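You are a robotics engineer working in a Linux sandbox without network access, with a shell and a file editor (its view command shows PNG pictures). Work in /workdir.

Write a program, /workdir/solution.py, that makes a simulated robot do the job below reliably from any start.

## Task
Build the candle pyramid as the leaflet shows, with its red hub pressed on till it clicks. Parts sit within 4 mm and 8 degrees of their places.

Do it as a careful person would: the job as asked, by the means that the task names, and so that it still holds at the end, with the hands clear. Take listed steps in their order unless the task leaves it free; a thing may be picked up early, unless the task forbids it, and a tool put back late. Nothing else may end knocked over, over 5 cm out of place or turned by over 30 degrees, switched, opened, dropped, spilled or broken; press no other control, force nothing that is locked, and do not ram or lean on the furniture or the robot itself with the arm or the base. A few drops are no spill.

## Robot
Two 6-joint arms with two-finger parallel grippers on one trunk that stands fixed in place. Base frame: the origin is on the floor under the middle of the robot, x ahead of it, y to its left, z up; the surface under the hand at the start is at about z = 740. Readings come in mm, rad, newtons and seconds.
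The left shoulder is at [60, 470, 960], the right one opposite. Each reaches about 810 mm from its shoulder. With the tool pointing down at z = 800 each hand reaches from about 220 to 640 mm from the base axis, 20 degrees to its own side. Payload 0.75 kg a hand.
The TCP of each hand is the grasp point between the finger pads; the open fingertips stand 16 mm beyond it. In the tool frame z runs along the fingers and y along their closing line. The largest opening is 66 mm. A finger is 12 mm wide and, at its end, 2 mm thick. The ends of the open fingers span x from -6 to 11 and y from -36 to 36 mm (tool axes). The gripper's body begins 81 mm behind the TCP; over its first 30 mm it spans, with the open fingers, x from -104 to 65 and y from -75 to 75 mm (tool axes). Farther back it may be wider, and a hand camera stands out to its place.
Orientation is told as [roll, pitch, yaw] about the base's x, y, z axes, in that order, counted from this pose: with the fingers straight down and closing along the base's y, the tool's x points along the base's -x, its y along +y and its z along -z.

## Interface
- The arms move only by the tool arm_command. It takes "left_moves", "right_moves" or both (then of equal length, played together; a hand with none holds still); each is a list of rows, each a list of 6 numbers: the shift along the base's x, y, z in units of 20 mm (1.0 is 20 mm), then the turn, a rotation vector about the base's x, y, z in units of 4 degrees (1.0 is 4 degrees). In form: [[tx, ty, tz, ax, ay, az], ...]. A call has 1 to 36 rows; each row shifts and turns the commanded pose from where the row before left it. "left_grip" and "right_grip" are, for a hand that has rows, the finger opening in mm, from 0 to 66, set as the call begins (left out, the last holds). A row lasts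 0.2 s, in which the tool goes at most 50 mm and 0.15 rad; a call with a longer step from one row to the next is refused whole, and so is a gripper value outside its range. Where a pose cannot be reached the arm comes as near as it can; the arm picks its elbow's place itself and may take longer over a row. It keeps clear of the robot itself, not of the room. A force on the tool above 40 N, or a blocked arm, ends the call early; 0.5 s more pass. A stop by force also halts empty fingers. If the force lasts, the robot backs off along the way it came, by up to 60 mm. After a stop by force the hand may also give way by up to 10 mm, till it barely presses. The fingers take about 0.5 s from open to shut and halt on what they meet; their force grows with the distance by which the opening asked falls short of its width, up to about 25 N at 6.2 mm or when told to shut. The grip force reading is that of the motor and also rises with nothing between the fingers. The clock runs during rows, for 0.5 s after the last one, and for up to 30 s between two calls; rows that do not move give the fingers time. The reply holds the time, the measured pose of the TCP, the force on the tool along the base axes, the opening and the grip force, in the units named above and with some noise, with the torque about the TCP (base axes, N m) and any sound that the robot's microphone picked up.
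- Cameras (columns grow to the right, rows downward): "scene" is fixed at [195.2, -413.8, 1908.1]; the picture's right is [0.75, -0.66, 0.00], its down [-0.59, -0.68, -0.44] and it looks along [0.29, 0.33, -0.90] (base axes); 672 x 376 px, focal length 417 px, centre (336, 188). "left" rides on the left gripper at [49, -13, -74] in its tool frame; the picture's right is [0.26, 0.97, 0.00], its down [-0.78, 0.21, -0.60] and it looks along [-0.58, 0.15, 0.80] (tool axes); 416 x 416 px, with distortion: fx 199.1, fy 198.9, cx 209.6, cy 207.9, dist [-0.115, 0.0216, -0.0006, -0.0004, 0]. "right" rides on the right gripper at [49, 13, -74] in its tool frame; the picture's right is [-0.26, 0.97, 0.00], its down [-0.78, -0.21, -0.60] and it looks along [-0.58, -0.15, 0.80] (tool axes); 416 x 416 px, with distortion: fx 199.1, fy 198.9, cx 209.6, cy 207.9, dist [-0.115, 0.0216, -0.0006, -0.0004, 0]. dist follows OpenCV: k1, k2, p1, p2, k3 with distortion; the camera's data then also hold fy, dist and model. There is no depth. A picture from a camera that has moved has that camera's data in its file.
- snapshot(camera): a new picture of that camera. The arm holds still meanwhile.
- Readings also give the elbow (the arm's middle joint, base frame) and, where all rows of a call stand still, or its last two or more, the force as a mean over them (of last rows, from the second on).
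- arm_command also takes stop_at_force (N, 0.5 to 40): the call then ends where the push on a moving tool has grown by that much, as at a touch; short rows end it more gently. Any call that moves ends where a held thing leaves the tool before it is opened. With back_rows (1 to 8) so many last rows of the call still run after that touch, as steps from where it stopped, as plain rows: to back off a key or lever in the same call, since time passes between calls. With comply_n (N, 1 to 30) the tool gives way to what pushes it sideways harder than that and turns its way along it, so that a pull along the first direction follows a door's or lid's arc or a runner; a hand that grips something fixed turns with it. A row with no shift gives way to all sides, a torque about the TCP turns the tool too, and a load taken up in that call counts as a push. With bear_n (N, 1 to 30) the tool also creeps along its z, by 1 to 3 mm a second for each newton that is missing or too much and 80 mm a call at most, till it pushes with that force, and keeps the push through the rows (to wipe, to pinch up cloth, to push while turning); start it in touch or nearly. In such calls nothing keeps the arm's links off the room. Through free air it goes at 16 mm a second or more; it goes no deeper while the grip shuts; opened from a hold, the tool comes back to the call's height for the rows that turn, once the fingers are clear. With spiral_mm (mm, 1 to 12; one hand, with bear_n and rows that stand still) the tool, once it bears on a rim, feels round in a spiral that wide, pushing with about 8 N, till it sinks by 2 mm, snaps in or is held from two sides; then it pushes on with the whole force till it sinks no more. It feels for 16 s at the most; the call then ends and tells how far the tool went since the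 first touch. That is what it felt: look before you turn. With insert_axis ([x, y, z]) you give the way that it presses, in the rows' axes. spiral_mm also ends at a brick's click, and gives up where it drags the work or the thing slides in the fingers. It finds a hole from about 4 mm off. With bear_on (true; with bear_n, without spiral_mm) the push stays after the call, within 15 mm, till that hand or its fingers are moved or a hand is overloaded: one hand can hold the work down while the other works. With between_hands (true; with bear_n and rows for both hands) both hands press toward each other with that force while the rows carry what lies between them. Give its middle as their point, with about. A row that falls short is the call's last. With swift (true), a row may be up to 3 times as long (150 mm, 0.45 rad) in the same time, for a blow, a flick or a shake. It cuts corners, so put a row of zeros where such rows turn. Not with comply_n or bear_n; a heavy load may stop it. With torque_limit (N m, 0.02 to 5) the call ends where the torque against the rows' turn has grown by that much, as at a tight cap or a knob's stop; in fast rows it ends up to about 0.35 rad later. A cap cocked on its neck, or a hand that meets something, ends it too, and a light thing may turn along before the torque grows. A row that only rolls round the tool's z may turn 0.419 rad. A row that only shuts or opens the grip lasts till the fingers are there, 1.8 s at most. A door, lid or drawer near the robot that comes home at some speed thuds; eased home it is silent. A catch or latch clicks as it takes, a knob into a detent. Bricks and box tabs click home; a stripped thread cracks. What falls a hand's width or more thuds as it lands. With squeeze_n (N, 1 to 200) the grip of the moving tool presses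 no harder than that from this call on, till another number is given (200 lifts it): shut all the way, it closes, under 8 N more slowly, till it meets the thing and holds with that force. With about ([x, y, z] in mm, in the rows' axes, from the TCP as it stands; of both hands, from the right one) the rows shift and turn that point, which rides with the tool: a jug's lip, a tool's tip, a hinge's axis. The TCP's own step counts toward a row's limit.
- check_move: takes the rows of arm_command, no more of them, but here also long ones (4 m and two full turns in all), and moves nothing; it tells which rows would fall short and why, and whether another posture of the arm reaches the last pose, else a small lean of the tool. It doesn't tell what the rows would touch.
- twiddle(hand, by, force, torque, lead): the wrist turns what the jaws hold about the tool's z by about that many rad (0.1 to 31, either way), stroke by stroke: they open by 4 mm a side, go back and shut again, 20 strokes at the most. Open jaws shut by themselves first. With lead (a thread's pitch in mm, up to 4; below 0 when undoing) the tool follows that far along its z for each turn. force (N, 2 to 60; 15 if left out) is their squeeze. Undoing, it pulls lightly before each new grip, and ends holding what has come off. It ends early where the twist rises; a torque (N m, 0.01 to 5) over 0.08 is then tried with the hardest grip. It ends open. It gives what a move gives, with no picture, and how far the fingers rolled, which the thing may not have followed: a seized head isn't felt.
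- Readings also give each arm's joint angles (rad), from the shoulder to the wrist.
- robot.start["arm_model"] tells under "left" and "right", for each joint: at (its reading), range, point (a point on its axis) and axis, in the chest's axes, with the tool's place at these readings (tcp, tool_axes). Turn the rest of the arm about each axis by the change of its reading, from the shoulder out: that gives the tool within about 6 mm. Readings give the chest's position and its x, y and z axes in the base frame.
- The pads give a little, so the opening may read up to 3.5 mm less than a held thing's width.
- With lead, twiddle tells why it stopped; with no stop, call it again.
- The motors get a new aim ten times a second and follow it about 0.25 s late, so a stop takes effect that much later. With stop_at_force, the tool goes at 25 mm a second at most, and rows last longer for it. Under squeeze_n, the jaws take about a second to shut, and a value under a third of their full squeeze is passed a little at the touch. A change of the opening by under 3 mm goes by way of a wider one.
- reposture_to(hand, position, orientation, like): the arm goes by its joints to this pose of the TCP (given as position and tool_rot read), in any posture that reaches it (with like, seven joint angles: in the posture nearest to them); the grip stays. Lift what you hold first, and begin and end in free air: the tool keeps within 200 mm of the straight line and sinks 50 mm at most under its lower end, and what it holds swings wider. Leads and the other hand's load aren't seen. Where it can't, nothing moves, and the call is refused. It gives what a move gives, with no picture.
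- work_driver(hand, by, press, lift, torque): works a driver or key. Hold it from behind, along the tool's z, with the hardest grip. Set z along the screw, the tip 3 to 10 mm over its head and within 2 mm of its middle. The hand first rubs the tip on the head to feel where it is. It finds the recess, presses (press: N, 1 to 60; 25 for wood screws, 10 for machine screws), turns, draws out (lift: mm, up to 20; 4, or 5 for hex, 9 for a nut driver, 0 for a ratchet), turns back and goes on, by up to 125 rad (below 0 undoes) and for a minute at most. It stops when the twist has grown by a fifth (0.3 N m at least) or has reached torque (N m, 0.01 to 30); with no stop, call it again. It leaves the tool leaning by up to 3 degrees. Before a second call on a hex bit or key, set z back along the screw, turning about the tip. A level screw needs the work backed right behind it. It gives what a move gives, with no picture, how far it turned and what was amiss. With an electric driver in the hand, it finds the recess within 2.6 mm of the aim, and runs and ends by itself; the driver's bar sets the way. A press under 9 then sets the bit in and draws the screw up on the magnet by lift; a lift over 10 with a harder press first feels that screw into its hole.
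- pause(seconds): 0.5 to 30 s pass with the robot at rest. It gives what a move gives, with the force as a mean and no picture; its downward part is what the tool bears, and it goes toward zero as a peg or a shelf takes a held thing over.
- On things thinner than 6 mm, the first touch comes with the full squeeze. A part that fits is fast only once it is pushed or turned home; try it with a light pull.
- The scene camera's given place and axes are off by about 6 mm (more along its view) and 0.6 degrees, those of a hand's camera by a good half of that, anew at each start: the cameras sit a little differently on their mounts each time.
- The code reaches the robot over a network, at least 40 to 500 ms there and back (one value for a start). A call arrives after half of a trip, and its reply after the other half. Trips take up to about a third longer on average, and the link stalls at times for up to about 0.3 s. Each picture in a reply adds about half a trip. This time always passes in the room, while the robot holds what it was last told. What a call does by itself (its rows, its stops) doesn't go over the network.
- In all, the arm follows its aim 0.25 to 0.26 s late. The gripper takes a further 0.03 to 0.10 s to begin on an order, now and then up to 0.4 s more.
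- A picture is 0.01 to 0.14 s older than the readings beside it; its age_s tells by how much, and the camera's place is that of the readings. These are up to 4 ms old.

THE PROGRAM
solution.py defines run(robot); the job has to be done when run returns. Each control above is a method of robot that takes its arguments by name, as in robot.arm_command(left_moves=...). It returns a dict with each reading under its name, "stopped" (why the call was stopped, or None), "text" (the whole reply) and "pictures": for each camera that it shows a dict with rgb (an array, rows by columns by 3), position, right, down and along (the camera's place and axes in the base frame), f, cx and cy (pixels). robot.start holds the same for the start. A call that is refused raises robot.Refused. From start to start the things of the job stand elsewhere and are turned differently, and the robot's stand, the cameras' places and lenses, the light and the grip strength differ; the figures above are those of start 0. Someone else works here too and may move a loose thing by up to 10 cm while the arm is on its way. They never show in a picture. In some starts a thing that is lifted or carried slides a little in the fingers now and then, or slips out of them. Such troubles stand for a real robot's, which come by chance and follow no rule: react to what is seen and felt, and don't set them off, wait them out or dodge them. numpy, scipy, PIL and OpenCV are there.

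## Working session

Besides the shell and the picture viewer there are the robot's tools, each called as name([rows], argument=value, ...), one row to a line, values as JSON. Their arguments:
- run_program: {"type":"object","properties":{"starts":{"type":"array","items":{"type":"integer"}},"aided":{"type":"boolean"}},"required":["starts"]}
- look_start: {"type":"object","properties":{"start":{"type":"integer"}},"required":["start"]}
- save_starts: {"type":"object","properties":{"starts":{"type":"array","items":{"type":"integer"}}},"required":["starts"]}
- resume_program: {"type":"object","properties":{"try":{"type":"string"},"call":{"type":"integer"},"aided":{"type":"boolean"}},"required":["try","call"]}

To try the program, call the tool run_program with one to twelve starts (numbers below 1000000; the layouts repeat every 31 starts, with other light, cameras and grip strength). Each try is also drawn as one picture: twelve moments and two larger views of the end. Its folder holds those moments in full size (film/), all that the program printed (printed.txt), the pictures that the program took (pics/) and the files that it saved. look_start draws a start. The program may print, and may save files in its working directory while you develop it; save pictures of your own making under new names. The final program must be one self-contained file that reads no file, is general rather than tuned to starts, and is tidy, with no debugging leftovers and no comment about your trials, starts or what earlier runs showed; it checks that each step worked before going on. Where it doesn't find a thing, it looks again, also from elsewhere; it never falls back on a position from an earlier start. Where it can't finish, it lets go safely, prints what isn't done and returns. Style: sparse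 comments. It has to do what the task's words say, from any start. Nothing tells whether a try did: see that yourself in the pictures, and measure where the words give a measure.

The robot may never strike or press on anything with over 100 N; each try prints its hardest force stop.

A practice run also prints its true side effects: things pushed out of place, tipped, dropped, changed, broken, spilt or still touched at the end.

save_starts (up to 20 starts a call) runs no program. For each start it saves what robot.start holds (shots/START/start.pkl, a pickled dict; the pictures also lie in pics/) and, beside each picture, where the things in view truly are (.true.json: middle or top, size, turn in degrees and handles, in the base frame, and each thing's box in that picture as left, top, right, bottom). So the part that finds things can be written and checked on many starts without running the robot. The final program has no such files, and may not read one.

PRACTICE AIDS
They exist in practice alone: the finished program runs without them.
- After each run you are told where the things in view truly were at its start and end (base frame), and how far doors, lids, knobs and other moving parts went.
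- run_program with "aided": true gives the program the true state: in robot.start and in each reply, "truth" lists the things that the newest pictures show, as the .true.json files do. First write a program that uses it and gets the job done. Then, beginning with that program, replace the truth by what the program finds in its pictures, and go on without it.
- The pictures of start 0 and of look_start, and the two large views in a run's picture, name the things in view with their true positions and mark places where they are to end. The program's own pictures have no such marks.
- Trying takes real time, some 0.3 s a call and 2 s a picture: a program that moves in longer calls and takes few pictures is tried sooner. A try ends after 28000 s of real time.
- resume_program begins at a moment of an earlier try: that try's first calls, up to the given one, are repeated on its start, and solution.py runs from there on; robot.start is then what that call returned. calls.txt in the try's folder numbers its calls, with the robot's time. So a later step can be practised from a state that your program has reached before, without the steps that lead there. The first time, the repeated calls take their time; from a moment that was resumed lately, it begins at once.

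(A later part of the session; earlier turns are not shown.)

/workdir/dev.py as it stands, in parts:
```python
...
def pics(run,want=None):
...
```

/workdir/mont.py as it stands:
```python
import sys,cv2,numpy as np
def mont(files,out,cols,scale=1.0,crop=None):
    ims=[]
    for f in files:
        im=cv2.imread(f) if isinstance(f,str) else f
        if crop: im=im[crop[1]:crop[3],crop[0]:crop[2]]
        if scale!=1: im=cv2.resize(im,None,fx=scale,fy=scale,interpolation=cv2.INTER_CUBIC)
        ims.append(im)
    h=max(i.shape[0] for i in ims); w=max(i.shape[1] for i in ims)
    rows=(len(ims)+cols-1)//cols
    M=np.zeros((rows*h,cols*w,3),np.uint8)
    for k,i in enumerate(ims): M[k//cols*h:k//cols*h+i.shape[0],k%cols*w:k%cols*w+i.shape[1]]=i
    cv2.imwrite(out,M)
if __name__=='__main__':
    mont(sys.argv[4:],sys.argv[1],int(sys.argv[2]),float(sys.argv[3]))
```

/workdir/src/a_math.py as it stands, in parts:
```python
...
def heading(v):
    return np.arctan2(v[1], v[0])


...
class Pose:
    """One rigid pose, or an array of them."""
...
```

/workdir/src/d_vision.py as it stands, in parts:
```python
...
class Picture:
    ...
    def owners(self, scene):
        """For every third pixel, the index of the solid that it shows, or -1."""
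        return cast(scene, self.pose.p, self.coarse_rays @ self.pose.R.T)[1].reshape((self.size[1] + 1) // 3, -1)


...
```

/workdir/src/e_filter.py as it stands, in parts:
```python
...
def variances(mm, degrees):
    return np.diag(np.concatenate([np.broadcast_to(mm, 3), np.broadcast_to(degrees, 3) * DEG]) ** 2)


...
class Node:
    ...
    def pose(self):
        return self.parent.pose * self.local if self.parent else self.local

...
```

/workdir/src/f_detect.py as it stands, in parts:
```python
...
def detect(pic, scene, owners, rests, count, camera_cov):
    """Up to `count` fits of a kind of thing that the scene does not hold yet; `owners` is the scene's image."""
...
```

View /workdir/v/a.png

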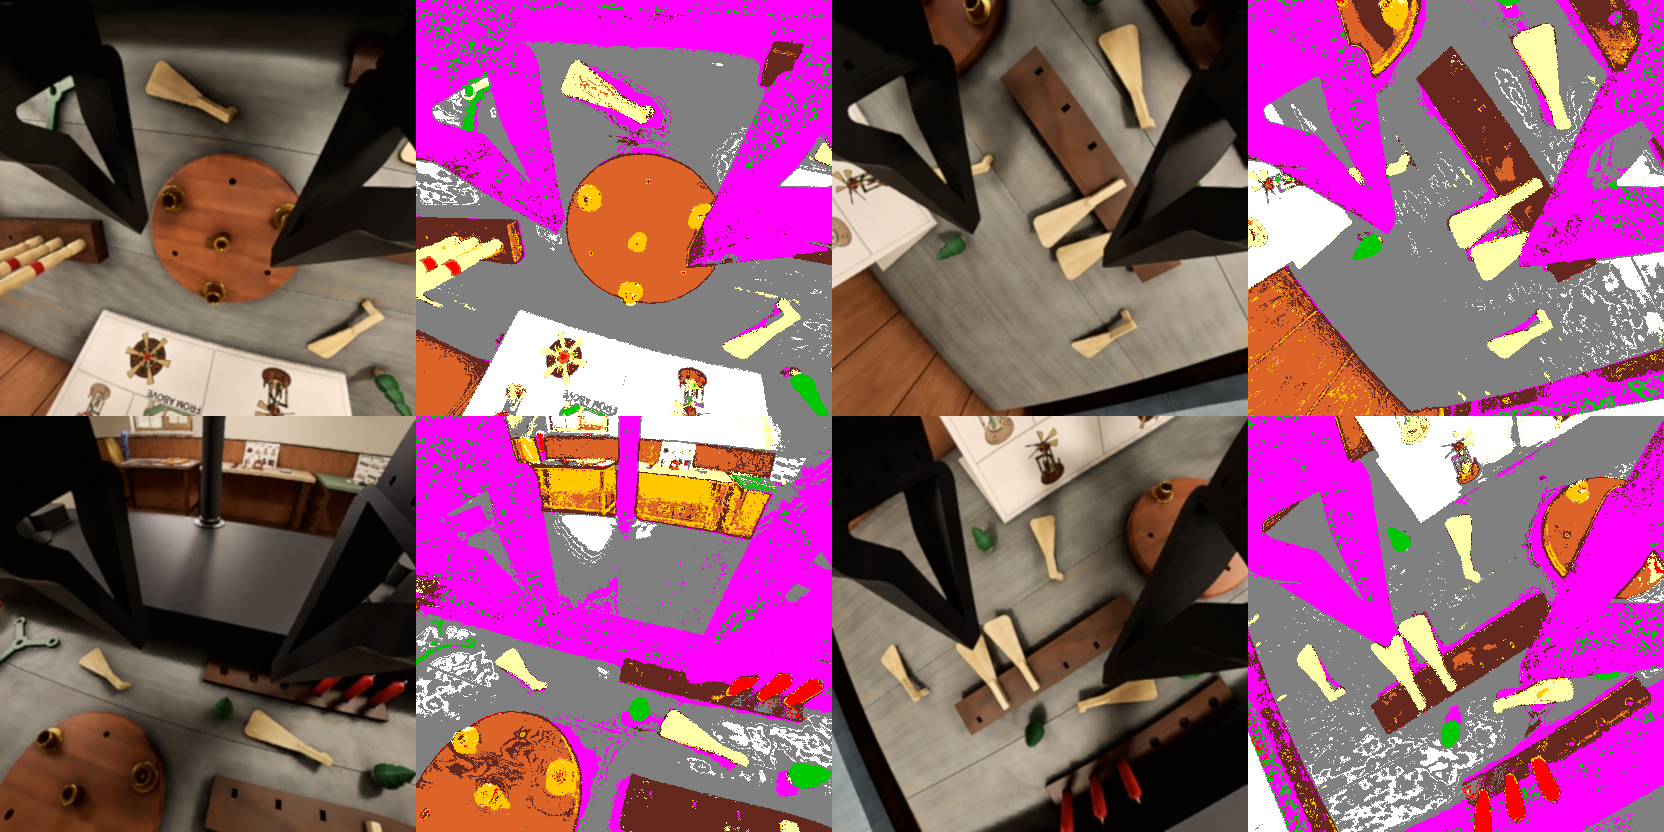

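```bash
cd /workdir; cat > t34.py <<'EOF'
from dev import *
kind=sys.argv[1]; n=int(sys.argv[2])
for a in sys.argv[3:]:
    run,i=a.split(':'); p=pics(run,lambda j,r:j==int(i))[0]; scene=p.solids+[(STAND,Pose())]
    F=Fit
    class Fit(F):
        def __init__(s,pic,sc,k,sp): F.__init__(s,pic,sc,k,sp); print('   fit',sc[k][1].p.round(),round(heading(sc[k][1].R[:,0])/DEG),'->',s.pose.p.round(),s.count,round(s.support,2))
    print(a,[ (f.pose.p.round(),round(f.score,2)) for f in detect(p,scene,p.owners(scene),[r for r in RESTS if r.kind==kind],n,variances(2,.4))]); Fit=F
EOF
python t34.py vane 2 024_start24:47 024_start24:51 024_start24:37 024_start24:25;  python t34.py tree 1 024_start24:37 024_start24:27
```

```text
024_start24:47 []
024_start24:51 []
024_start24:37 []
024_start24:25 []
024_start24:37 []
024_start24:27 []
```

```bash
cd /workdir; ls; wc -l src/*.py; cat solution.py; cat dev.py devrun.py
```

```text
__pycache__
an1.py
an2.py
an3.py
an4.py
an5.py
ba.py
cal_005_start0.pkl
cal_007_start3.pkl
cal_007_start40.pkl
cal_007_start52.pkl
cal_011_start5.pkl
cal_011_start7.pkl
col.py
col_012_start62.npz
col_012_start81.npz
col_013_start109.npz
col_013_start110.npz
col_013_start113.npz
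col_013_start116.npz
col_013_start97.npz
colours.txt
dev.py
devrun.py
ed.py
ev1.py
ev2.py
g2.pkl
jl.py
jl2.py
kin.py
lay.py
lay.txt
lay2.py
mkcal.py
mont.py
near_014_start0.npz
near_014_start2.npz
near_015_start2.npz
near_016_start0.npz
near_016_start2.npz
near_017_start0.npz
near_017_start2.npz
near_021_start0.npz
near_022_start0.npz
o.sh
pf.py
pics
rep.py
runs
sh.py
shots
sim0.py
solution.py
src
start0
t1.py
t10.py
t11.py
t12.py
t13.py
t14.py
t15.py
t16.py
t17.py
t18.py
t19.py
t2.py
t20.py
t21.py
t22.py
t23.py
t24.py
t25.py
t26.py
t27.py
t28.py
t29.py
t3.py
t30.py
t31.py
t32.py
t33.py
t34.py
t4.py
t5.py
t6.py
t7.py
t8.py
t9.py
tr.py
train.py
v
xlib.py
zo.py
zz.py
  145 src/a_math.py
  173 src/b_shape.py
   82 src/c_parts.py
  286 src/d_vision.py
  240 src/e_filter.py
  130 src/f_detect.py
  146 src/g_world.py
  266 src/h_motion.py
   99 src/i_plan.py
  148 src/j_handle.py
 1715 total
import sys; sys.path.insert(0,'/workdir')
from devrun import *
def job(M):
    M.survey(); M.checkpoint()
    for kind in ['turntable']+['pillar']*3+['yoke']+['candle']+['hub']+['vane']*2: M.place_next(kind)
run=main(job,Handler)
import os,pickle,glob,json,sys,time
os.environ['OMP_NUM_THREADS']=os.environ['OPENBLAS_NUM_THREADS']='1'
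for _f in sorted(glob.glob('/workdir/src/*.py')): exec(compile(open(_f).read(),_f,'exec'))
from mont import mont
np.set_printoptions(precision=2,suppress=True,linewidth=200)
NAMES='TABLE WOOD DARK BRASS CREAM RED GREEN RACK BLACK PALE ANY'.split()
PAL=np.array([(128,128,128),(40,100,220),(255,0,255),(0,200,255),(170,255,255),(0,0,255),(0,200,0),(30,40,100),(0,0,0),(255,255,255),(255,128,0)],np.uint8)
def rough_table():
    axis=((np.arange(LEVELS)+0.5)/LEVELS)**2*2.8
    x=colour_features(np.stack(np.meshgrid(axis,axis,axis,indexing='ij'),-1).reshape(-1,3))
    G=[(TABLE,(0,0,-.1),(.13,.13,.4)),(WOOD,(1.15,-.8,-.45),(.25,.35,.3)),(DARK,(.5,-.3,-1.9),(.6,.5,.5)),(BRASS,(.6,-2.2,-.5),(.4,.8,.7)),(CREAM,(.15,-.55,.3),(.15,.25,.25)),
       (RED,(3,-.2,-.8),(.8,.5,.5)),(GREEN,(-1.1,-1,-.8),(.5,.5,.5)),(RACK,(1,-.6,-1.2),(.3,.35,.35)),(BLACK,(0,0,-2),(.25,.25,.7)),(PALE,(0,0,.55),(.15,.15,.15))]
    P=np.zeros((len(x),10))
    for m,mu,s in G: P[:,m]=(1+(((x-mu)/s)**2).sum(1)/6)**-4.5/np.prod(s)**.5
    P/=P.sum(1,keepdims=True)
    P[:,DARK]=P[:,BLACK]=P[:,DARK]+P[:,BLACK]
    return P.astype(np.float32)
def snaps(f):
    "list of (picture, last reading) from an exploration log"
    L=pickle.load(open(f,'rb')); out=[]; r=L[0][2]
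    for e in L:
        if 'left_position' in e[2]: r=e[2]
        if e[0] in('snapshot','start'):
            for n,d in e[2]['pictures'].items():
                p=Picture(n,d); p.reading=r; p.truth=e[2].get('truth'); out.append(p)
    for n in ('left','right','scene'):
        W=[w for w in (p.table_colour() for p in out if p.name==n) if w is not None]
        for p in out:
            if p.name==n and W: p.white=np.median(W,0)
    return out
def bgr(p): return np.ascontiguousarray(p.rgb[...,::-1].astype(np.uint8))
def seg(p): return PAL[Picture.materials.argmax(1)[p.classify(p.rgb)]]
def draw(p,outs=(),s=2,crop=None,pts=None,found=True,flip=True):
    im=cv2.resize(bgr(p),None,fx=s,fy=s,interpolation=cv2.INTER_CUBIC)
    def dot(uv,c,r=1):
        for u,v in uv: cv2.circle(im,(int(((u+.5)*s-.5)*16),int(((v+.5)*s-.5)*16)),int(r*16),c,-1,cv2.LINE_AA,4)
    for o in outs:
        dot(p.pixels(o.flat),(255,255,0),0.9)
        if found and hasattr(o,'offsets'): dot(p.pixels(o.flat+o.normals*o.offsets[0][:,None]/p.f[0])[o.strength[0]>0],(255,0,255),0.6)
    if pts is not None: dot(p.project(pts),(0,255,0),1.5)
    if crop is not None:
        u,v,r=crop; im=cv2.getRectSubPix(im,(int(2*r*s),int(2*r*s)),(float(u*s),float(v*s)))
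    return cv2.rotate(im,cv2.ROTATE_180) if p.name!='scene' and flip else im
def shift_search(p,scene,idx,rng=30):
    "coarse: turn the camera so that the solids' outlines meet their colours"
    sc=np.zeros((2*rng+1,2*rng+1)); pad=rng+4
    for k in idx:
        o=Outline(p,scene,k,5)
        for m in set(o.inner):
            if m==DARK: continue
            c=np.pad(cv2.GaussianBlur(p.chance(*((WOOD,RACK) if m in(WOOD,RACK) else (m,))),(0,0),1),pad,mode='edge'); s=o.inner==m
            for sg in (-1,1):
                for u,v in p.pixels(o.flat[s]+sg*3*o.normals[s]/p.f[0]).round().astype(int):
                    sc-=sg*c[v+pad-rng:v+pad+rng+1,u+pad-rng:u+pad+rng+1]
    v,u=np.unravel_index(sc.argmax(),sc.shape)
    c=scene[idx[0]][1].p; uv=p.project(c); a,b=p.rays([uv,uv+(u-rng,v-rng)])
    p.pose=Pose(p.pose.p,turn_onto(b,a)@p.pose.R)
def fit_cam(p,scene,idx,sched=(8,5,3,2),sig=(15,15,15,.08,.08,.08)):
    for reach in sched:
        O=[Outline(p,scene,k) for k in idx]
        for o in O: o.search(p,reach)
        for it in range(4):
            H=np.diag(1/np.array(sig)**2); g=H@p.told.twist_to(p.pose); rs=[]
            for o,k in zip(O,idx):
                r,w,J=o.misfit(p.pose,scene[k][1],p.f[0],max(0.8,reach/(1.2+it)))
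                J=-J@lever(scene[k][1].p-p.pose.p); w=w*2; H+=J.T*w@J; g+=J.T@(w*r); rs+=list(r[w>0])
            p.pose=p.pose.moved(-np.linalg.solve(H,g))
    p.cov=np.linalg.inv(H); p.outs=O; rs=np.abs(rs)
    return (rs<1).sum(),sum(len(o.points) for o in O),np.median(rs) if len(rs) else 9
def rectify(p,pose,half,px=4,centre=(0,0)):
    a=(np.arange(int(2*half*px))+.5)/px-half
    X,Y=np.meshgrid(a+centre[0],-a+centre[1])
    return np.ascontiguousarray(np.clip(p.sample(p.project(pose(np.stack([X,Y,0*X],-1)))),0,255).astype(np.uint8)[...,::-1])
def grid(im,half,px,centre=(0,0),step=10):
    im=im.copy(); n=im.shape[0]
    for a in np.arange(-400,400,step):
        u=int(round((a-centre[0]+half)*px)); v=int(round((half-(a-centre[1]))*px))
        if 0<=u<n: im[::3,u]=(255,255,0); cv2.putText(im,str(a),(u+1,12),0,.35,(255,255,0))
        if 0<=v<n: im[v,::3]=(255,255,0); cv2.putText(im,str(a),(1,v-2),0,.35,(255,255,0))
    return im
def truth_pose(t):
    return Pose([*t['centre'][:2],t['foot_top_z'][0]],rot_z(t['yaw']*DEG))
class FakeRobot:
    def __init__(s,start): s.start=start
def from_truth(E,truth,kinds=None,sig=.4):
    SH=dict(base=BASE,pillar=PILLAR,yoke=YOKE)
    for t in truth:
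        k=t['name'].split()[-1].rstrip('0123456789')
        if k in SH and t['tilt']<1:
            E.bodies.append(Body(E.known,k,SH[k],truth_pose(t)*Pose([0,-18*(k=='yoke'),0]),variances((sig,sig,.2),(.05,.05,sig)if k!='pillar' else .5)))
def replay(run,setup=from_truth,verbose=False):
    L=pickle.load(open(f'/workdir/runs/{run}/log.pkl','rb')); E=Eyes(FakeRobot(L[0][2])); E.truth=L[0][2].get('truth'); setup(E,E.truth); P=[]
    for e in L:
        if 'left_position' in e[2]:
            for a in E.arms.values(): a.read(e[2])
        if e[0] in('snapshot','start'):
            for n,d in e[2]['pictures'].items():
                t=time.time(); p=E.develop(n,d); before=p.pose; E.study(p); p.scene=E.scene(); P.append(p); p.arms={k:(a.pose,a.width,a.q) for k,a in E.arms.items()}
                p.sig=np.sqrt(np.diag(E.cameras[n].slopes()@E.known.cov@E.cameras[n].slopes().T))
                if verbose: print(len(P)-1,n,'%.2fs'%(time.time()-t),before.twist_to(p.pose)/U6,' '.join('%s:%d/%.2f/%.0f'%(getattr(b,'kind','fing')[:4],f.count,f.support,getattr(f,'surprise',-1)) for b,f in p.fits.items() if f.count))
    return E,P
U6=np.array([1,1,1,DEG,DEG,DEG])
def show(p,s=2,**k): return draw(p,[f.outline for f in p.fits.values() if f.count],s,**k)
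def sheet(ims,name='a',cols=4):
    h=max(i.shape[0] for i in ims); w=max(i.shape[1] for i in ims)
    ims=[np.pad(i,((0,h-i.shape[0]),(0,w-i.shape[1]),(0,0))) for i in ims]; ims+=[0*ims[0]]*(-len(ims)%cols)
    cv2.imwrite(f'/workdir/v/{name}.png',np.vstack([np.hstack(ims[i:i+cols]) for i in range(0,len(ims),cols)]))
def cal(run):
    T,D=pickle.load(open(f'/workdir/cal_{run}.pkl','rb')); P=[]
    for d in D:
        p=Picture.__new__(Picture); p.__dict__.update(d); p.pose=p.told=Pose(*d['pose']); p.rgb=p.rgb.astype(np.float32); P.append(p)
    return {t['name'].split()[-1]:t for t in T},P
def gam(im,g=.6): return (255*(im/255.)**g).astype(np.uint8)
def tool_of(p,h): a=p.arms[h]; return Pose(a[0],a[1])
def side(p,pose,half,px,c,step=10):
    d=p.pose.p-pose.p; z=pose.R[:,2]; n=unit(d-z*(d@z)); pl=Pose(pose.p,np.array([cross(z,n),z,n]).T)
    return grid(gam(rectify(p,pl,half,px,c),.8),half,px,c,step)
def top(p,pose,half,px,c=(0,0),step=10): return grid(gam(rectify(p,pose,half,px,c),.7),half,px,c,step)
SHAPES=[BASE,LEAFLET,YOKE,HUB,TURNTABLE,PILLAR,TREE,CANDLE,VANE,*RACKS]
def rundir(run): return glob.glob(f'/workdir/runs/{run}')[0]
def stream(run):
    f=open(rundir(run)+'/log.pks','rb'); L=[]
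    while True:
        try: L.append(pickle.load(f))
        except Exception: return L
def files(run,L):
    F=sorted(glob.glob(rundir(run)+'/pics/*.png'),key=lambda f:int(os.path.basename(f).split('_')[0])); out={}
    for n in ('left','right','scene'):
        I=[i for i,e in enumerate(L) if n in (e[2].get('pictures') or {})]; G=[f for f in F if f.endswith(n+'.png')]
        for i,f in zip(I[::-1],G[::-1]) if len(G)>=len(I) else zip(I,G): out[i,n]=f
    return out
def calls(run):
    "the calls of a run, with their pictures"
    L=[e for e in stream(run) if e[0]!='pic']; F=files(run,L)
    for i,e in enumerate(L):
        for n,d in (e[2].get('pictures') or {}).items():
            im=cv2.imread(F[i,n])
            if im is not None: d['rgb']=im[...,::-1]
    return L
def pics(run,want=None):
    "pictures of a run with the estimate of their time"
    S=stream(run); L=[e for e in S if e[0]!='pic']; out={}; F=files(run,L)
    for _,i,r in (e for e in S if e[0]=='pic'):
        if (i,r['name']) not in F or want is not None and not want(i,r): continue
        out[i,r['name']]=r
    P=[]
    for (i,n),r in out.items():
        p=Picture(n,dict(L[i][2]['pictures'][n],rgb=cv2.imread(F[i,n])[...,::-1]))
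        p.i=i; p.pose=Pose(*r['pose']); p.white=r['white']; p.r=r; p.tag=r['tag']; p.truth=L[i][2].get('truth')
        p.bodies=[(k,None if s is None else SHAPES[s],Pose(*x),lost,par) for k,s,x,lost,par in r['bodies']]
        p.solids=[(s,x) for k,s,x,lost,par in p.bodies if s and not lost]
        for a,w,q in r['arms'].values(): p.solids+=[(fingers(w),Pose(*a)),(hand_body(w),Pose(*a))]
        P.append(p)
    return P
def overlay(p,s=1,crop=None,dots=True,flip=True):
    im=cv2.resize(gam(bgr(p),.8),None,fx=s,fy=s,interpolation=cv2.INTER_CUBIC)
    for k,(n,sup,sur,x,flat) in p.r['fits'].items():
        if n and dots:
            for u,v in p.pixels(flat): cv2.circle(im,(int(((u+.5)*s-.5)*16),int(((v+.5)*s-.5)*16)),12,(255,255,0) if sup>.55 else (255,0,255),-1,cv2.LINE_AA,4)
    if crop is not None: u,v,r=crop; im=cv2.getRectSubPix(im,(int(2*r*s),int(2*r*s)),(float(u*s),float(v*s)))
    if p.name!='scene' and flip: im=cv2.rotate(im,cv2.ROTATE_180)
    cv2.putText(im,f'{p.i}{p.name[0]} {p.tag}',(2,14),0,.5,(0,255,255),1); return im
def plan(solids,name=''):
    im=np.full((330,700,3),90,np.uint8)
    for s,x in solids:
        for pc in s.pieces:
            c=x(pc.corners()); uv=np.stack([(650-c[:,1])/2,(800-c[:,0])/2],1).round().astype(np.int32); col=PAL[int(np.ravel(pc.material)[0])].tolist()
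            cv2.fillConvexPoly(im,cv2.convexHull(uv),col)
    cv2.putText(im,name,(2,14),0,.5,(0,255,255),1); return im
from dev import *
import traceback,contextlib,re
def slim(r):
    r=dict(r)
    if r.get('pictures'): r['pictures']={n:{k:v for k,v in d.items() if k!='rgb'} for n,d in r['pictures'].items()}
    return r
class Logged:
    def __init__(s,rb):
        s.rb=rb; s.start=rb.start; s.Refused=rb.Refused; s.n=0; s.f=open('log.pks','wb'); s.put(('start',None,slim(rb.start)))
    def put(s,x): pickle.dump(x,s.f); s.f.flush()
    def __getattr__(s,n):
        def f(**k):
            r=getattr(s.rb,n)(**k); s.n+=1; s.put((n,k,slim(r))); return r
        return f
def pr(P): return (np.array(P.p),np.array(P.R))
class Dev:
    "mixin: records the estimate after each picture"
    def record(s,pic):
        s.robot.put(('pic',s.robot.n,dict(name=pic.name,pose=pr(pic.pose),white=pic.white,tag=getattr(s,'tag',''),
            bodies=[(b.kind,SHAPES.index(b.shape) if b.shape in SHAPES else None,pr(b.pose),b.lost,getattr(b.parent,'name',getattr(b.parent,'kind',None))) for b in s.bodies],
            arms={k:(pr(a.pose),a.width,a.q) for k,a in s.arms.items()},
            fits={(s.bodies.index(b) if b in s.bodies else b.name):(f.count,f.support,getattr(f,'surprise',-1),pr(f.pose),f.outline.flat.astype('f4') if f.count else None) for b,f in pic.fits.items()})))
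    def study(s,pic,*a,**k):
        super().study(pic,*a,**k); s.record(pic)
    def discover(s,pic,*a,**k):
        was=[pic.fits.get(b) for b in s.bodies]; t=time.process_time(); super().discover(pic,*a,**k); s.record(pic)
        print(s.robot.n,pic.name,'discover %.1fs'%(time.process_time()-t),[(b.kind,RESTS.index(pic.fits[b].rest),*b.pose.p[:2].round().astype(int).tolist(),round(float(pic.fits[b].support),2)) for b,w in zip(s.bodies,was) if pic.fits.get(b) is not w],'unsure',' '.join(b.kind[:2]+'%.1f'%b.trust*bool(b.shape) for b in s.bodies if not b.sure))
    def save(s,name):
        d=dict(s.__dict__,n=s.robot.n+s.__dict__.get('n0',0)); d.pop('robot'); Pk(open(name,'wb')).dump(d)
    def checkpoint(s):
        n=s.robot.n+s.__dict__.get('n0',0); s.save(f'ck_{n}.pkl'); print('== checkpoint',n,'t=%.0f'%s.last['time'],'cpu %.0f'%time.process_time())
    def log(s,*a):
        print(s.robot.n,*[x/U6 if getattr(x,'shape',0)==(6,) else round(float(x),2) if isinstance(x,float) else x for x in a])
    def report(s,arm,host,seat,what):
        b=arm.held; X=(host.pose*seat).inv()*b.pose; J=s.known.relative(host,b); sg=np.sqrt(np.diag(J@s.known.cov@J.T))[:3]
        s.log(what,X.p.round(1),'tilt',(X.R[:2,2]/DEG).round(1),*['yaw %.1f'%(heading(X.R[:,0])/DEG)]*(b.kind in('yoke','vane')),'sig %.1f'%sg.max(),'Fz',arm.force[2],s.fitnote,s.heard())
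        s.fitnote=''
    fitnote=''
    def reach(s,arm,goal,tolerance=0.8,point=(0,0,0),*a,**k):
        s.errs=[]; s.want=goal(point),point; super().reach(arm,goal,tolerance,point,*a,**k); s.fitnote+=' e'+'>'.join('%.1f'%e for e in s.errs); s.want=None
    want=None
    def slide(s,arm,*a,**k):
        r=super().slide(arm,*a,**k)
        if s.want: s.errs.append(norm(arm.pose(s.want[1])-s.want[0]))
        return r
    def heard(s):
        r=s.last; ks=[k for k in r if not k.startswith(('left','right','chest')) and k not in ('stopped','text','truth','pictures','time','taken','arm_model')]
        return ' '.join('%s=%r'%(k,r[k]) for k in ks)+' '.join(l for l in r['text'].split('\n') if re.search('click|thud|sound|heard|crack',l))+(str(r['stopped']) if r['stopped'] else '')
    def look(s,name,*a,**k):
        p=super().look(name,*a,**k); s.fitnote=s.fitnote[-45:]+' %s:'%name[0].upper()+','.join('%s%d/%d'%(getattr(b,'kind','f')[:2],f.count,f.support*100) for b,f in p.fits.items() if f.count)[:60]; return p
    def call(s,c,**k):
        r=super().call(c,**k); h=s.heard()
        if h or 'out of reach' in r['text']: s.log('!!',h,'OUT OF REACH'*('out of reach' in r['text']))
        return r
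def shared():
    return SHAPES+[x for p in PARTS.values() for x in p.seats]
class Pk(pickle.Pickler):
    def persistent_id(s,o):
        if isinstance(o,(Shape,Pose)):
            for i,x in enumerate(shared()):
                if x is o: return i
class Un(pickle.Unpickler):
    def persistent_load(s,i): return shared()[i]
def load(name,cls,robot=None):
    M=object.__new__(type('D',(Dev,cls),{})); M.__dict__.update(Un(open(name,'rb')).load()); M.robot=robot or type('R',(),dict(n=0,put=lambda *a:0))(); M.n0=M.n; return M
def main(f,cls,resume=None):
    def run(robot):
        rb=Logged(robot); out=sys.stdout; t=time.process_time()
        with contextlib.redirect_stdout(open('out.txt','w',buffering=1)):
            try:
                if resume:
                    M=load(glob.glob('/workdir/runs/'+resume)[0],cls,rb); print('resume gap',[norm(np.array(robot.start[h+'_position'])-M.last[h+'_position']) for h in HANDS])
                else: M=type('D',(Dev,cls),{})(rb)
                f(M)
            except Exception: traceback.print_exc(file=sys.stdout); print(traceback.format_exc()[-100:],file=out)
            print('cpu',time.process_time()-t,'calls',rb.n)
    return run
```

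```bash
cd /workdir; cat src/a_math.py src/b_shape.py src/c_parts.py
```

```text
"""Builds the candle pyramid with two soft arms.

Every part has a 3D model whose outline is fitted to the pictures.  One Kalman filter holds the poses of all parts
and the errors of both arms, so each picture also calibrates the robot.  While one hand sets a part, the other
watches from the side.
"""
import functools
import itertools

import cv2
import numpy as np
from scipy.spatial import ConvexHull

DEG = np.pi / 180
EX, EY, EZ = np.eye(3)
TABLE_Z = 740.0
HANDS = ("left", "right")
OTHER = {"left": "right", "right": "left"}
norm = np.linalg.norm
cv2.setNumThreads(1)


# ---------------------------------------------------------------- poses

def vec(*values):
    return np.array(values, float)


def unit(v):
    return v / max(norm(v), 1e-12)


def cross(a, b):
    return vec(a[1] * b[2] - a[2] * b[1], a[2] * b[0] - a[0] * b[2], a[0] * b[1] - a[1] * b[0])


def skew(v):
    return np.array([[0, -v[2], v[1]], [v[2], 0, -v[0]], [-v[1], v[0], 0]], float)


def rot(w):
    return cv2.Rodrigues(np.asarray(w, float))[0]


def rotvec(R):
    w = vec(R[2, 1] - R[1, 2], R[0, 2] - R[2, 0], R[1, 0] - R[0, 1]) / 2
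    s, c = norm(w), (np.trace(R) - 1) / 2
    if s < 1e-4 and c < 0:
        return cv2.Rodrigues(np.ascontiguousarray(R))[0].ravel()
    return w * (np.arctan2(s, c) / s if s > 1e-12 else 1.0)


def spin(axis, a):
    """Rotation matrices about a coordinate axis, for one angle or many."""
    j, k = (axis + 1) % 3, (axis + 2) % 3
    R = np.zeros(np.shape(a) + (3, 3))
    R[..., axis, axis] = 1
    R[..., j, j] = R[..., k, k] = np.cos(a)
    R[..., k, j] = np.sin(a)
    R[..., j, k] = -R[..., k, j]
    return R


def rot_x(a):
    return spin(0, a)


def rot_y(a):
    return spin(1, a)


def rot_z(a):
    return spin(2, a)


def wrap(a, period=2 * np.pi):
    return (a + period / 2) % period - period / 2


def heading(v):
    return np.arctan2(v[1], v[0])


def level(a):
    return np.stack([np.cos(a), np.sin(a), 0 * a], -1)


def angle_between(a, b):
    return np.arctan2(norm(cross(a, b)), a @ b)


def turn_onto(a, b):
    return rot(unit(cross(a, b)) * angle_between(a, b))


class Pose:
    """One rigid pose, or an array of them."""
    __slots__ = ("p", "R")

    def __init__(self, p=(0, 0, 0), R=None):
        self.p = np.array(p, float)
        self.R = np.eye(3) if R is None else R
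        if self.p.ndim > 1 or self.R.ndim > 2:
            count = np.broadcast_shapes(self.p.shape[:-1], self.R.shape[:-2])
            self.p, self.R = np.broadcast_to(self.p, count + (3,)), np.broadcast_to(self.R, count + (3, 3))

    def __mul__(self, other):
        return Pose(self.p + (self.R @ other.p[..., None])[..., 0], self.R @ other.R)

    def __getitem__(self, index):
        return Pose(self.p[index], self.R[index])

    def __call__(self, points):
        return np.asarray(points, float) @ self.R.swapaxes(-1, -2) + (self.p[..., None, :] if self.p.ndim > 1 else self.p)

    def inv(self):
        return Pose(-(self.p[..., None, :] @ self.R)[..., 0, :], self.R.swapaxes(-1, -2))

    def local(self, points):
        return (np.asarray(points, float) - self.p) @ self.R

    def shifted(self, d):
        return Pose(self.p + d, self.R)

    def moved(self, twist):
        return Pose(self.p + twist[:3], rot(twist[3:]) @ self.R)

    def twist_to(self, other):
        return np.concatenate([other.p - self.p, rotvec(other.R @ self.R.T)])

    def tilt(self):
        return angle_between(self.R[:, 2], EZ)


def lever(arm):
    """Carries a twist to a point that lies `arm` away."""
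    M = np.eye(6)
    M[:3, 3:] = -skew(arm)
    return M


def in_axes(R):
    M = np.zeros((6, 6))
    M[:3, :3] = M[3:, 3:] = R
    return M


# ---------------------------------------------------------------- solids

TABLE, WOOD, DARK, BRASS, CREAM, RED, GREEN, RACK, BLACK, PALE, ANY = range(11)


class Lathe:
    """A solid of revolution; the profile lists (radius, height, material from here on), anticlockwise."""

    def __init__(self, profile, xy=(0, 0)):
        rows, material = [], None
        for row in profile:
            material = row[2] if len(row) > 2 else material
            rows.append((row[0], row[1], material))
        self.r, self.z, material = np.array(rows, float).T
        self.material = material[:-1].astype(int)
        self.origin = vec(*xy, 0)
        self.dr, self.dz = np.diff(self.r), np.diff(self.z)
        self.flat = np.abs(self.dz) < 1e-6
        self.slope = self.dr / np.where(self.flat, 1, self.dz)
        self.centre = self.origin + EZ * (self.z.min() + self.z.max()) / 2
        self.radius = np.hypot(self.r, self.z - self.centre[2]).max()

    def cast(self, eye, rays):
        o = eye - self.origin
        dx, dy, dz = rays[:, :1], rays[:, 1:2], rays[:, 2:]
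        r_eye = self.r[:-1] + self.slope * (o[2] - self.z[:-1])
        a = dx * dx + dy * dy - (self.slope * dz) ** 2
        b = o[0] * dx + o[1] * dy - r_eye * self.slope * dz
        c = o[0] ** 2 + o[1] ** 2 - r_eye ** 2
        with np.errstate(all="ignore"):
            t = c / (np.sign(self.dz) * np.sqrt(b * b - a * c) - b)
            s = (o[2] + t * dz - self.z[:-1]) / self.dz
            f = self.flat
            if f.any():
                t[:, f] = tf = (self.z[:-1][f] - o[2]) / dz
                s[:, f] = (np.hypot(o[0] + tf * dx, o[1] + tf * dy) - self.r[:-1][f]) / self.dr[f]
            t = np.where((s >= 0) & (s <= 1) & (t > 1), t, np.inf)
        return t.min(1), self.material[t.argmin(1)]

    def edges(self, eye, step):
        o = eye - self.origin
        rho, phi = np.hypot(o[0], o[1]) + 1e-9, heading(o)
        need = self.dz * self.r[:-1] + self.dr * (o[2] - self.z[:-1])
        points, tangents = [], []
        for i in np.flatnonzero(np.abs(need) < np.abs(self.dz) * rho):
            n = max(1, round(np.hypot(self.dr[i], self.dz[i]) / step))
            s = (np.arange(n)[:, None] + 0.5) / n
            half = np.arccos(need[i] / (self.dz[i] * rho))
            for out in (level(phi + half), level(phi - half)):
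                along = out * self.dr[i] + EZ * self.dz[i]
                points.append(out * self.r[i] + EZ * self.z[i] + s * along)
                tangents.append(np.broadcast_to(along, (n, 3)))
        last = len(self.dz) - 1
        for i in np.flatnonzero(self.r > 0.8):
            n = max(12, int(2 * np.pi * self.r[i] / step))
            a = np.arange(n) * 2 * np.pi / n
            below, above = max(i - 1, 0), min(i, last)
            front = [self.dz[k] * rho * np.cos(a) > need[k] for k in (below, above)]
            plain = below != above and self.material[below] == self.material[above]
            a = a[front[0] ^ front[1] if plain else front[0] | front[1]] + phi
            c, s = np.cos(a), np.sin(a)
            points.append(np.stack([self.r[i] * c, self.r[i] * s, 0 * a + self.z[i]], 1))
            tangents.append(np.stack([-s, c, 0 * a], 1))
        return np.concatenate(points) + self.origin, np.concatenate(tangents)

    def distance(self, points):
        d = points - self.origin
        r, z = np.hypot(d[:, :1], d[:, 1:2]) - self.r[:-1], d[:, 2:] - self.z[:-1]
        s = np.clip((r * self.dr + z * self.dz) / (self.dr ** 2 + self.dz ** 2), 0, 1)
        gap = np.hypot(r - s * self.dr, z - s * self.dz).min(1)
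        inside = (((z > 0) != (z > self.dz)) & (r < self.slope * z)).sum(1) % 2 == 1
        return np.where(inside, -gap, gap)

    def corners(self):
        ring = np.array([level(a) for a in np.arange(12) * np.pi / 6])
        return np.concatenate([ring * r + EZ * z for r, z in zip(self.r, self.z)]) + self.origin


class Convex:
    def __init__(self, points, material):
        self.points = np.array(points, float)
        hull = ConvexHull(self.points)
        _, first, face = np.unique(hull.equations.round(3) + 0.0, axis=0, return_index=True, return_inverse=True)
        face = face.ravel()
        self.normals, self.offsets = hull.equations[first, :3], hull.equations[first, 3]
        lines = [(np.delete(tri, k), (face[i], face[j])) for i, tri in enumerate(hull.simplices)
                 for k, j in enumerate(hull.neighbors[i]) if face[i] < face[j]]
        self.ends = self.points[np.array([line[0] for line in lines])]
        self.faces = np.array([line[1] for line in lines])
        self.material = material
        self.centre = (self.points.min(0) + self.points.max(0)) / 2
        self.radius = norm(self.points - self.centre, axis=1).max()

    def cast(self, eye, rays):
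        rate = rays @ self.normals.T
        with np.errstate(all="ignore"):
            t = -(self.normals @ eye + self.offsets) / rate
        enter, leave = np.where(rate < 0, t, -np.inf).max(1), np.where(rate > 0, t, np.inf).min(1)
        return np.where((enter <= leave) & (enter > 0), enter, np.inf), np.full(len(rays), self.material)

    def edges(self, eye, step):
        front = (self.normals @ eye + self.offsets > 0)[self.faces]
        ends = self.ends[front[:, 0] ^ front[:, 1]]
        along = ends[:, 1] - ends[:, 0]
        count = np.round(norm(along, axis=1) / step + 0.2).astype(int)
        line = np.repeat(np.arange(len(ends)), count)
        s = (np.arange(len(line)) - (np.cumsum(count) - count)[line] + 0.5) / count[line]
        return ends[line, 0] + s[:, None] * along[line], along[line]

    def distance(self, points):
        return (points @ self.normals.T + self.offsets).max(1)

    def corners(self):
        return self.points


def box(x, y, z, material, pose=Pose()):
    return Convex(pose(list(itertools.product(x, y, z))), material)


def spot(radius, z, xy=(0, 0), material=DARK):
    return Lathe([(radius, z + 0.05, material), (0, z + 0.05)], xy)


class Shape:
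    def __init__(self, *pieces):
        self.pieces = pieces
        self.materials = {int(m) for piece in pieces for m in np.ravel(piece.material)}
        self.corners = np.concatenate([piece.corners() for piece in pieces])
        self.centre = (self.corners.min(0) + self.corners.max(0)) / 2
        self.radius = norm(self.corners - self.centre, axis=1).max() * 1.02

    def skin(self):
        """Points spread over the surface."""
        eyes = self.centre + 1000 * np.array([*itertools.product((-1, 1), repeat=3), EX, EY, EZ])
        points = np.concatenate([piece.edges(eye, 4)[0] for piece in self.pieces for eye in eyes])
        return points[np.unique((points / 7).round(), axis=0, return_index=True)[1]]

    def distance(self, points, limit):
        """Distance of each point from the solid, exact up to its limit."""
        result = limit.copy()
        for piece in self.pieces:
            near = np.flatnonzero(norm(points - piece.centre, axis=1) - piece.radius < result)
            if len(near):
                result[near] = np.minimum(result[near], piece.distance(points[near]))
        return result


def passes(ball, eye, rays):
    d = ball.centre - eye
    gap = d @ d - ball.radius ** 2
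    return np.flatnonzero(rays @ d > (np.sqrt(gap) if gap > 0 else -np.inf))


def cast(scene, eye, rays):
    """Distance, scene index and material that each unit ray meets first; the scene lists (shape, pose)."""
    depth = np.full(len(rays), np.inf)
    owner, material = np.full(len(rays), -1), np.full(len(rays), ANY)
    for k, (shape, pose) in enumerate(scene):
        o, local = pose.local(eye), rays @ pose.R
        near = passes(shape, o, local)
        local = local[near]
        for piece in shape.pieces if len(near) else ():
            some = passes(piece, o, local)
            if len(some):
                t, m = piece.cast(o, local[some])
                nearer = t < depth[near[some]]
                hit = near[some][nearer]
                depth[hit], owner[hit], material[hit] = t[nearer], k, m[nearer]
    return depth, owner, material


# ---------------------------------------------------------------- the parts (mm, z up as they stand)

PIXEL_ORIGIN = -0.5


def ring(radius, first, count=3):
    return [radius * level(first * DEG + 2 * np.pi * k / count)[:2] for k in range(count)]


PILLAR_HOLES, CUPS = ring(70, 90), ring(79.5, 30)
BASE = Shape(
    Lathe([(0, 0, WOOD), (97, 0), (100, 3), (100, 14.5), (96, 20), (0, 20)]),
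    Lathe([(8.8, 20, BRASS), (8.8, 40), (5.4, 40, DARK), (0, 40)]),
    *[spot(4, 20, xy) for xy in PILLAR_HOLES],
    *[Lathe([(15.3, 20, BRASS), (16, 22), (9.3, 22), (9.3, 36.5), (7.5, 36.5, DARK), (0, 36.5)], xy) for xy in CUPS])
PILLAR = Shape(Lathe([(0, 0, CREAM), (2.4, 0), (3.9, 3), (3.9, 12), (8, 12), (8, 31), (7.1, 35), (7.1, 80), (7.9, 81, RED), (7.9, 93, CREAM),
                      (7.1, 94), (7.1, 139), (8, 143), (8, 162), (3.9, 162), (3.9, 171), (2.4, 174), (0, 174)]))
YOKE = Shape(
    Lathe([(0, 0, GREEN), (15.6, 0), (15.6, 10), (6.8, 10, DARK), (0, 10)]),
    *[Lathe([(0, 0, GREEN), (11.8, 0), (11.8, 10), (5.9, 10, DARK), (0, 10)], xy) for xy in PILLAR_HOLES],
    *[box((12, 62), (-6.8, 6.8), (0.5, 9.4), GREEN, Pose(R=rot_z(heading(xy)))) for xy in PILLAR_HOLES])
TREE_HOLES = ring(34, 0)
TURNTABLE = Shape(
    Lathe([(0, 0, BRASS), (3, 0), (3.8, 1), (3.8, 24), (0, 24)]),
    Lathe([(0, 24, CREAM), (52, 24), (52, 27, RED), (52, 33.7, CREAM), (52, 37), (0, 37)]),
    Lathe([(0, 37, CREAM), (7, 37), (7, 101.5), (6, 104), (7.3, 116), (4.7, 124.4), (0, 124.4)]),
    Lathe([(0, 124.4, BRASS), (3.7, 124.4), (3.7, 196), (2.3, 196), (2.3, 205), (1, 208), (0, 208)]),
    *[spot(7.2, 37, xy) for xy in TREE_HOLES])
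TREE = Shape(Lathe([(0, 0, CREAM), (5.8, 0), (6.8, 1), (6.8, 16, GREEN), (14, 16), (14, 23.6), (6.5, 34), (11, 34), (4, 47.5), (8, 47.5),
                    (0.6, 64), (0, 64)]))
CANDLE = Shape(Lathe([(0, 0, RED), (6.1, 0), (7, 1.3), (7, 68), (2.9, 75), (0, 75)]))
SLOTS = [Pose(R=rot_z(k * np.pi / 3)) * Pose((21.1, 0, 28)) for k in range(6)]
HUB = Shape(Lathe([(0, 0, RED), (29, 0), (32, 2.2), (32, 26.8), (31.3, 28), (0, 28)]),
            *[box((-4.55, 4.55), (-3.05, 3.05), (-0.1, 0.05), DARK, slot) for slot in SLOTS])
VANE = Shape(
    box((-5.7, 38.5), (-4.3, 4.3), (0, 9.2), CREAM), box((-4.4, 4.4), (-2.95, 2.95), (-16.4, 0), CREAM),
    Convex(Pose((0, 0, 4.8), rot_x(35 * DEG))([(x, side * y, z) for x, y in ((33.3, 5.8), (102.6, 21.2), (107.1, 19.6), (110.3, 15.3))
                                               for side in (-1, 1) for z in (-1.25, 1.25)]), CREAM))
RACKS = [Shape(box((-x / 2, x / 2), (-y / 2, y / 2), (0, z), RACK)) for x, y, z in ((252, 64, 26), (296, 44, 16), (300, 53, 24))]
LEAFLET = Shape(box((0, 3), (-210, 210), (0, 297), PALE, Pose(R=rot_y(30 * DEG))))


PAD = vec(3.3, 0, 16)


@functools.lru_cache(16)
def fingers(width):
    blade = vec((-1.5, 0, 16), (8.05, 0, 16), (-1.5, 2.55, 16), (8.05, 2.55, 16),
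                (-21.9, 5.7, -40), (19.5, 5.7, -40), (-21.9, 26.7, -40), (19.5, 26.7, -40))
    return Shape(*[Convex((blade + EY * width / 2) * (1, side, 1), BLACK) for side in (-1, 1)])


@functools.lru_cache(16)
def hand_body(width):
    root = vec((-22.5, 5, -39), (21, 5, -39), (-22.5, 27, -39), (21, 28, -39),
               (-30, 6, -56), (29, 6, -52), (-30, 30, -56), (29, 31, -52),
               (-28, 6, -74), (24, 6, -74), (-28, 29, -74), (24, 29, -74))
    return Shape(*[Convex((root + EY * width / 2) * (1, side, 1), BLACK) for side in (-1, 1)],
                 box((-30, 22), (-77, 77), (-97, -72), BLACK), box((-36, 22), (-30, 30), (-230, -97), BLACK),
                 box((-114, -36), (-25, 25), (-136, -97), BLACK))


@functools.lru_cache(16)
def hand_balls(width):
    """The gripper as balls (x, y, z, radius), with a margin that grows away from the fingertips."""
    balls = [(52, y, -79, 19) for y in (-13, 13)] + [(32, 0, -86, 14), (-52, 0, -124, 18), (-10, 0, -115, 38), (-10, 0, -152, 42)]
    balls += [(x, y, -84, 19) for x in (-17, 8) for y in np.linspace(-64, 64, 7)]
    balls += [(x, y, -116, 24) for x in (-97, -76) for y in (-11, 11)]
    for back in (1.8, 7, 14, 24, 36, 51, 68):
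        r = min(1.4 + 0.18 * back, 14)
        balls += [(x, side * (width / 2 + min(0.1 * back, 6) + r), 16 - back, r) for side in (-1, 1)
                  for x in np.linspace(-1.5 - 0.365 * back + 0.8 * r, 8.05 + 0.25 * back - 0.8 * r, 3)]
    return np.array(balls)


CAMERA_BODY = Shape(box((26, 70), (-34, 34), (-104, -62), BLACK))
UPPER_LINK, LOWER_LINK = Shape(box((-45, 45), (-45, 45), (0, 345), BLACK)), Shape(box((-42, 42), (-42, 42), (-100, 300), BLACK))
STAND_EDGE = 178, 838
STAND = Shape(box((-400, STAND_EDGE[0]), (-640, 640), (0, STAND_EDGE[1]), BLACK),
              *[Lathe([(0, 836, BLACK), (105, 836), (75, 900), (60, 1010), (0, 1010)], (60, y)) for y in (-470, 470)])
```

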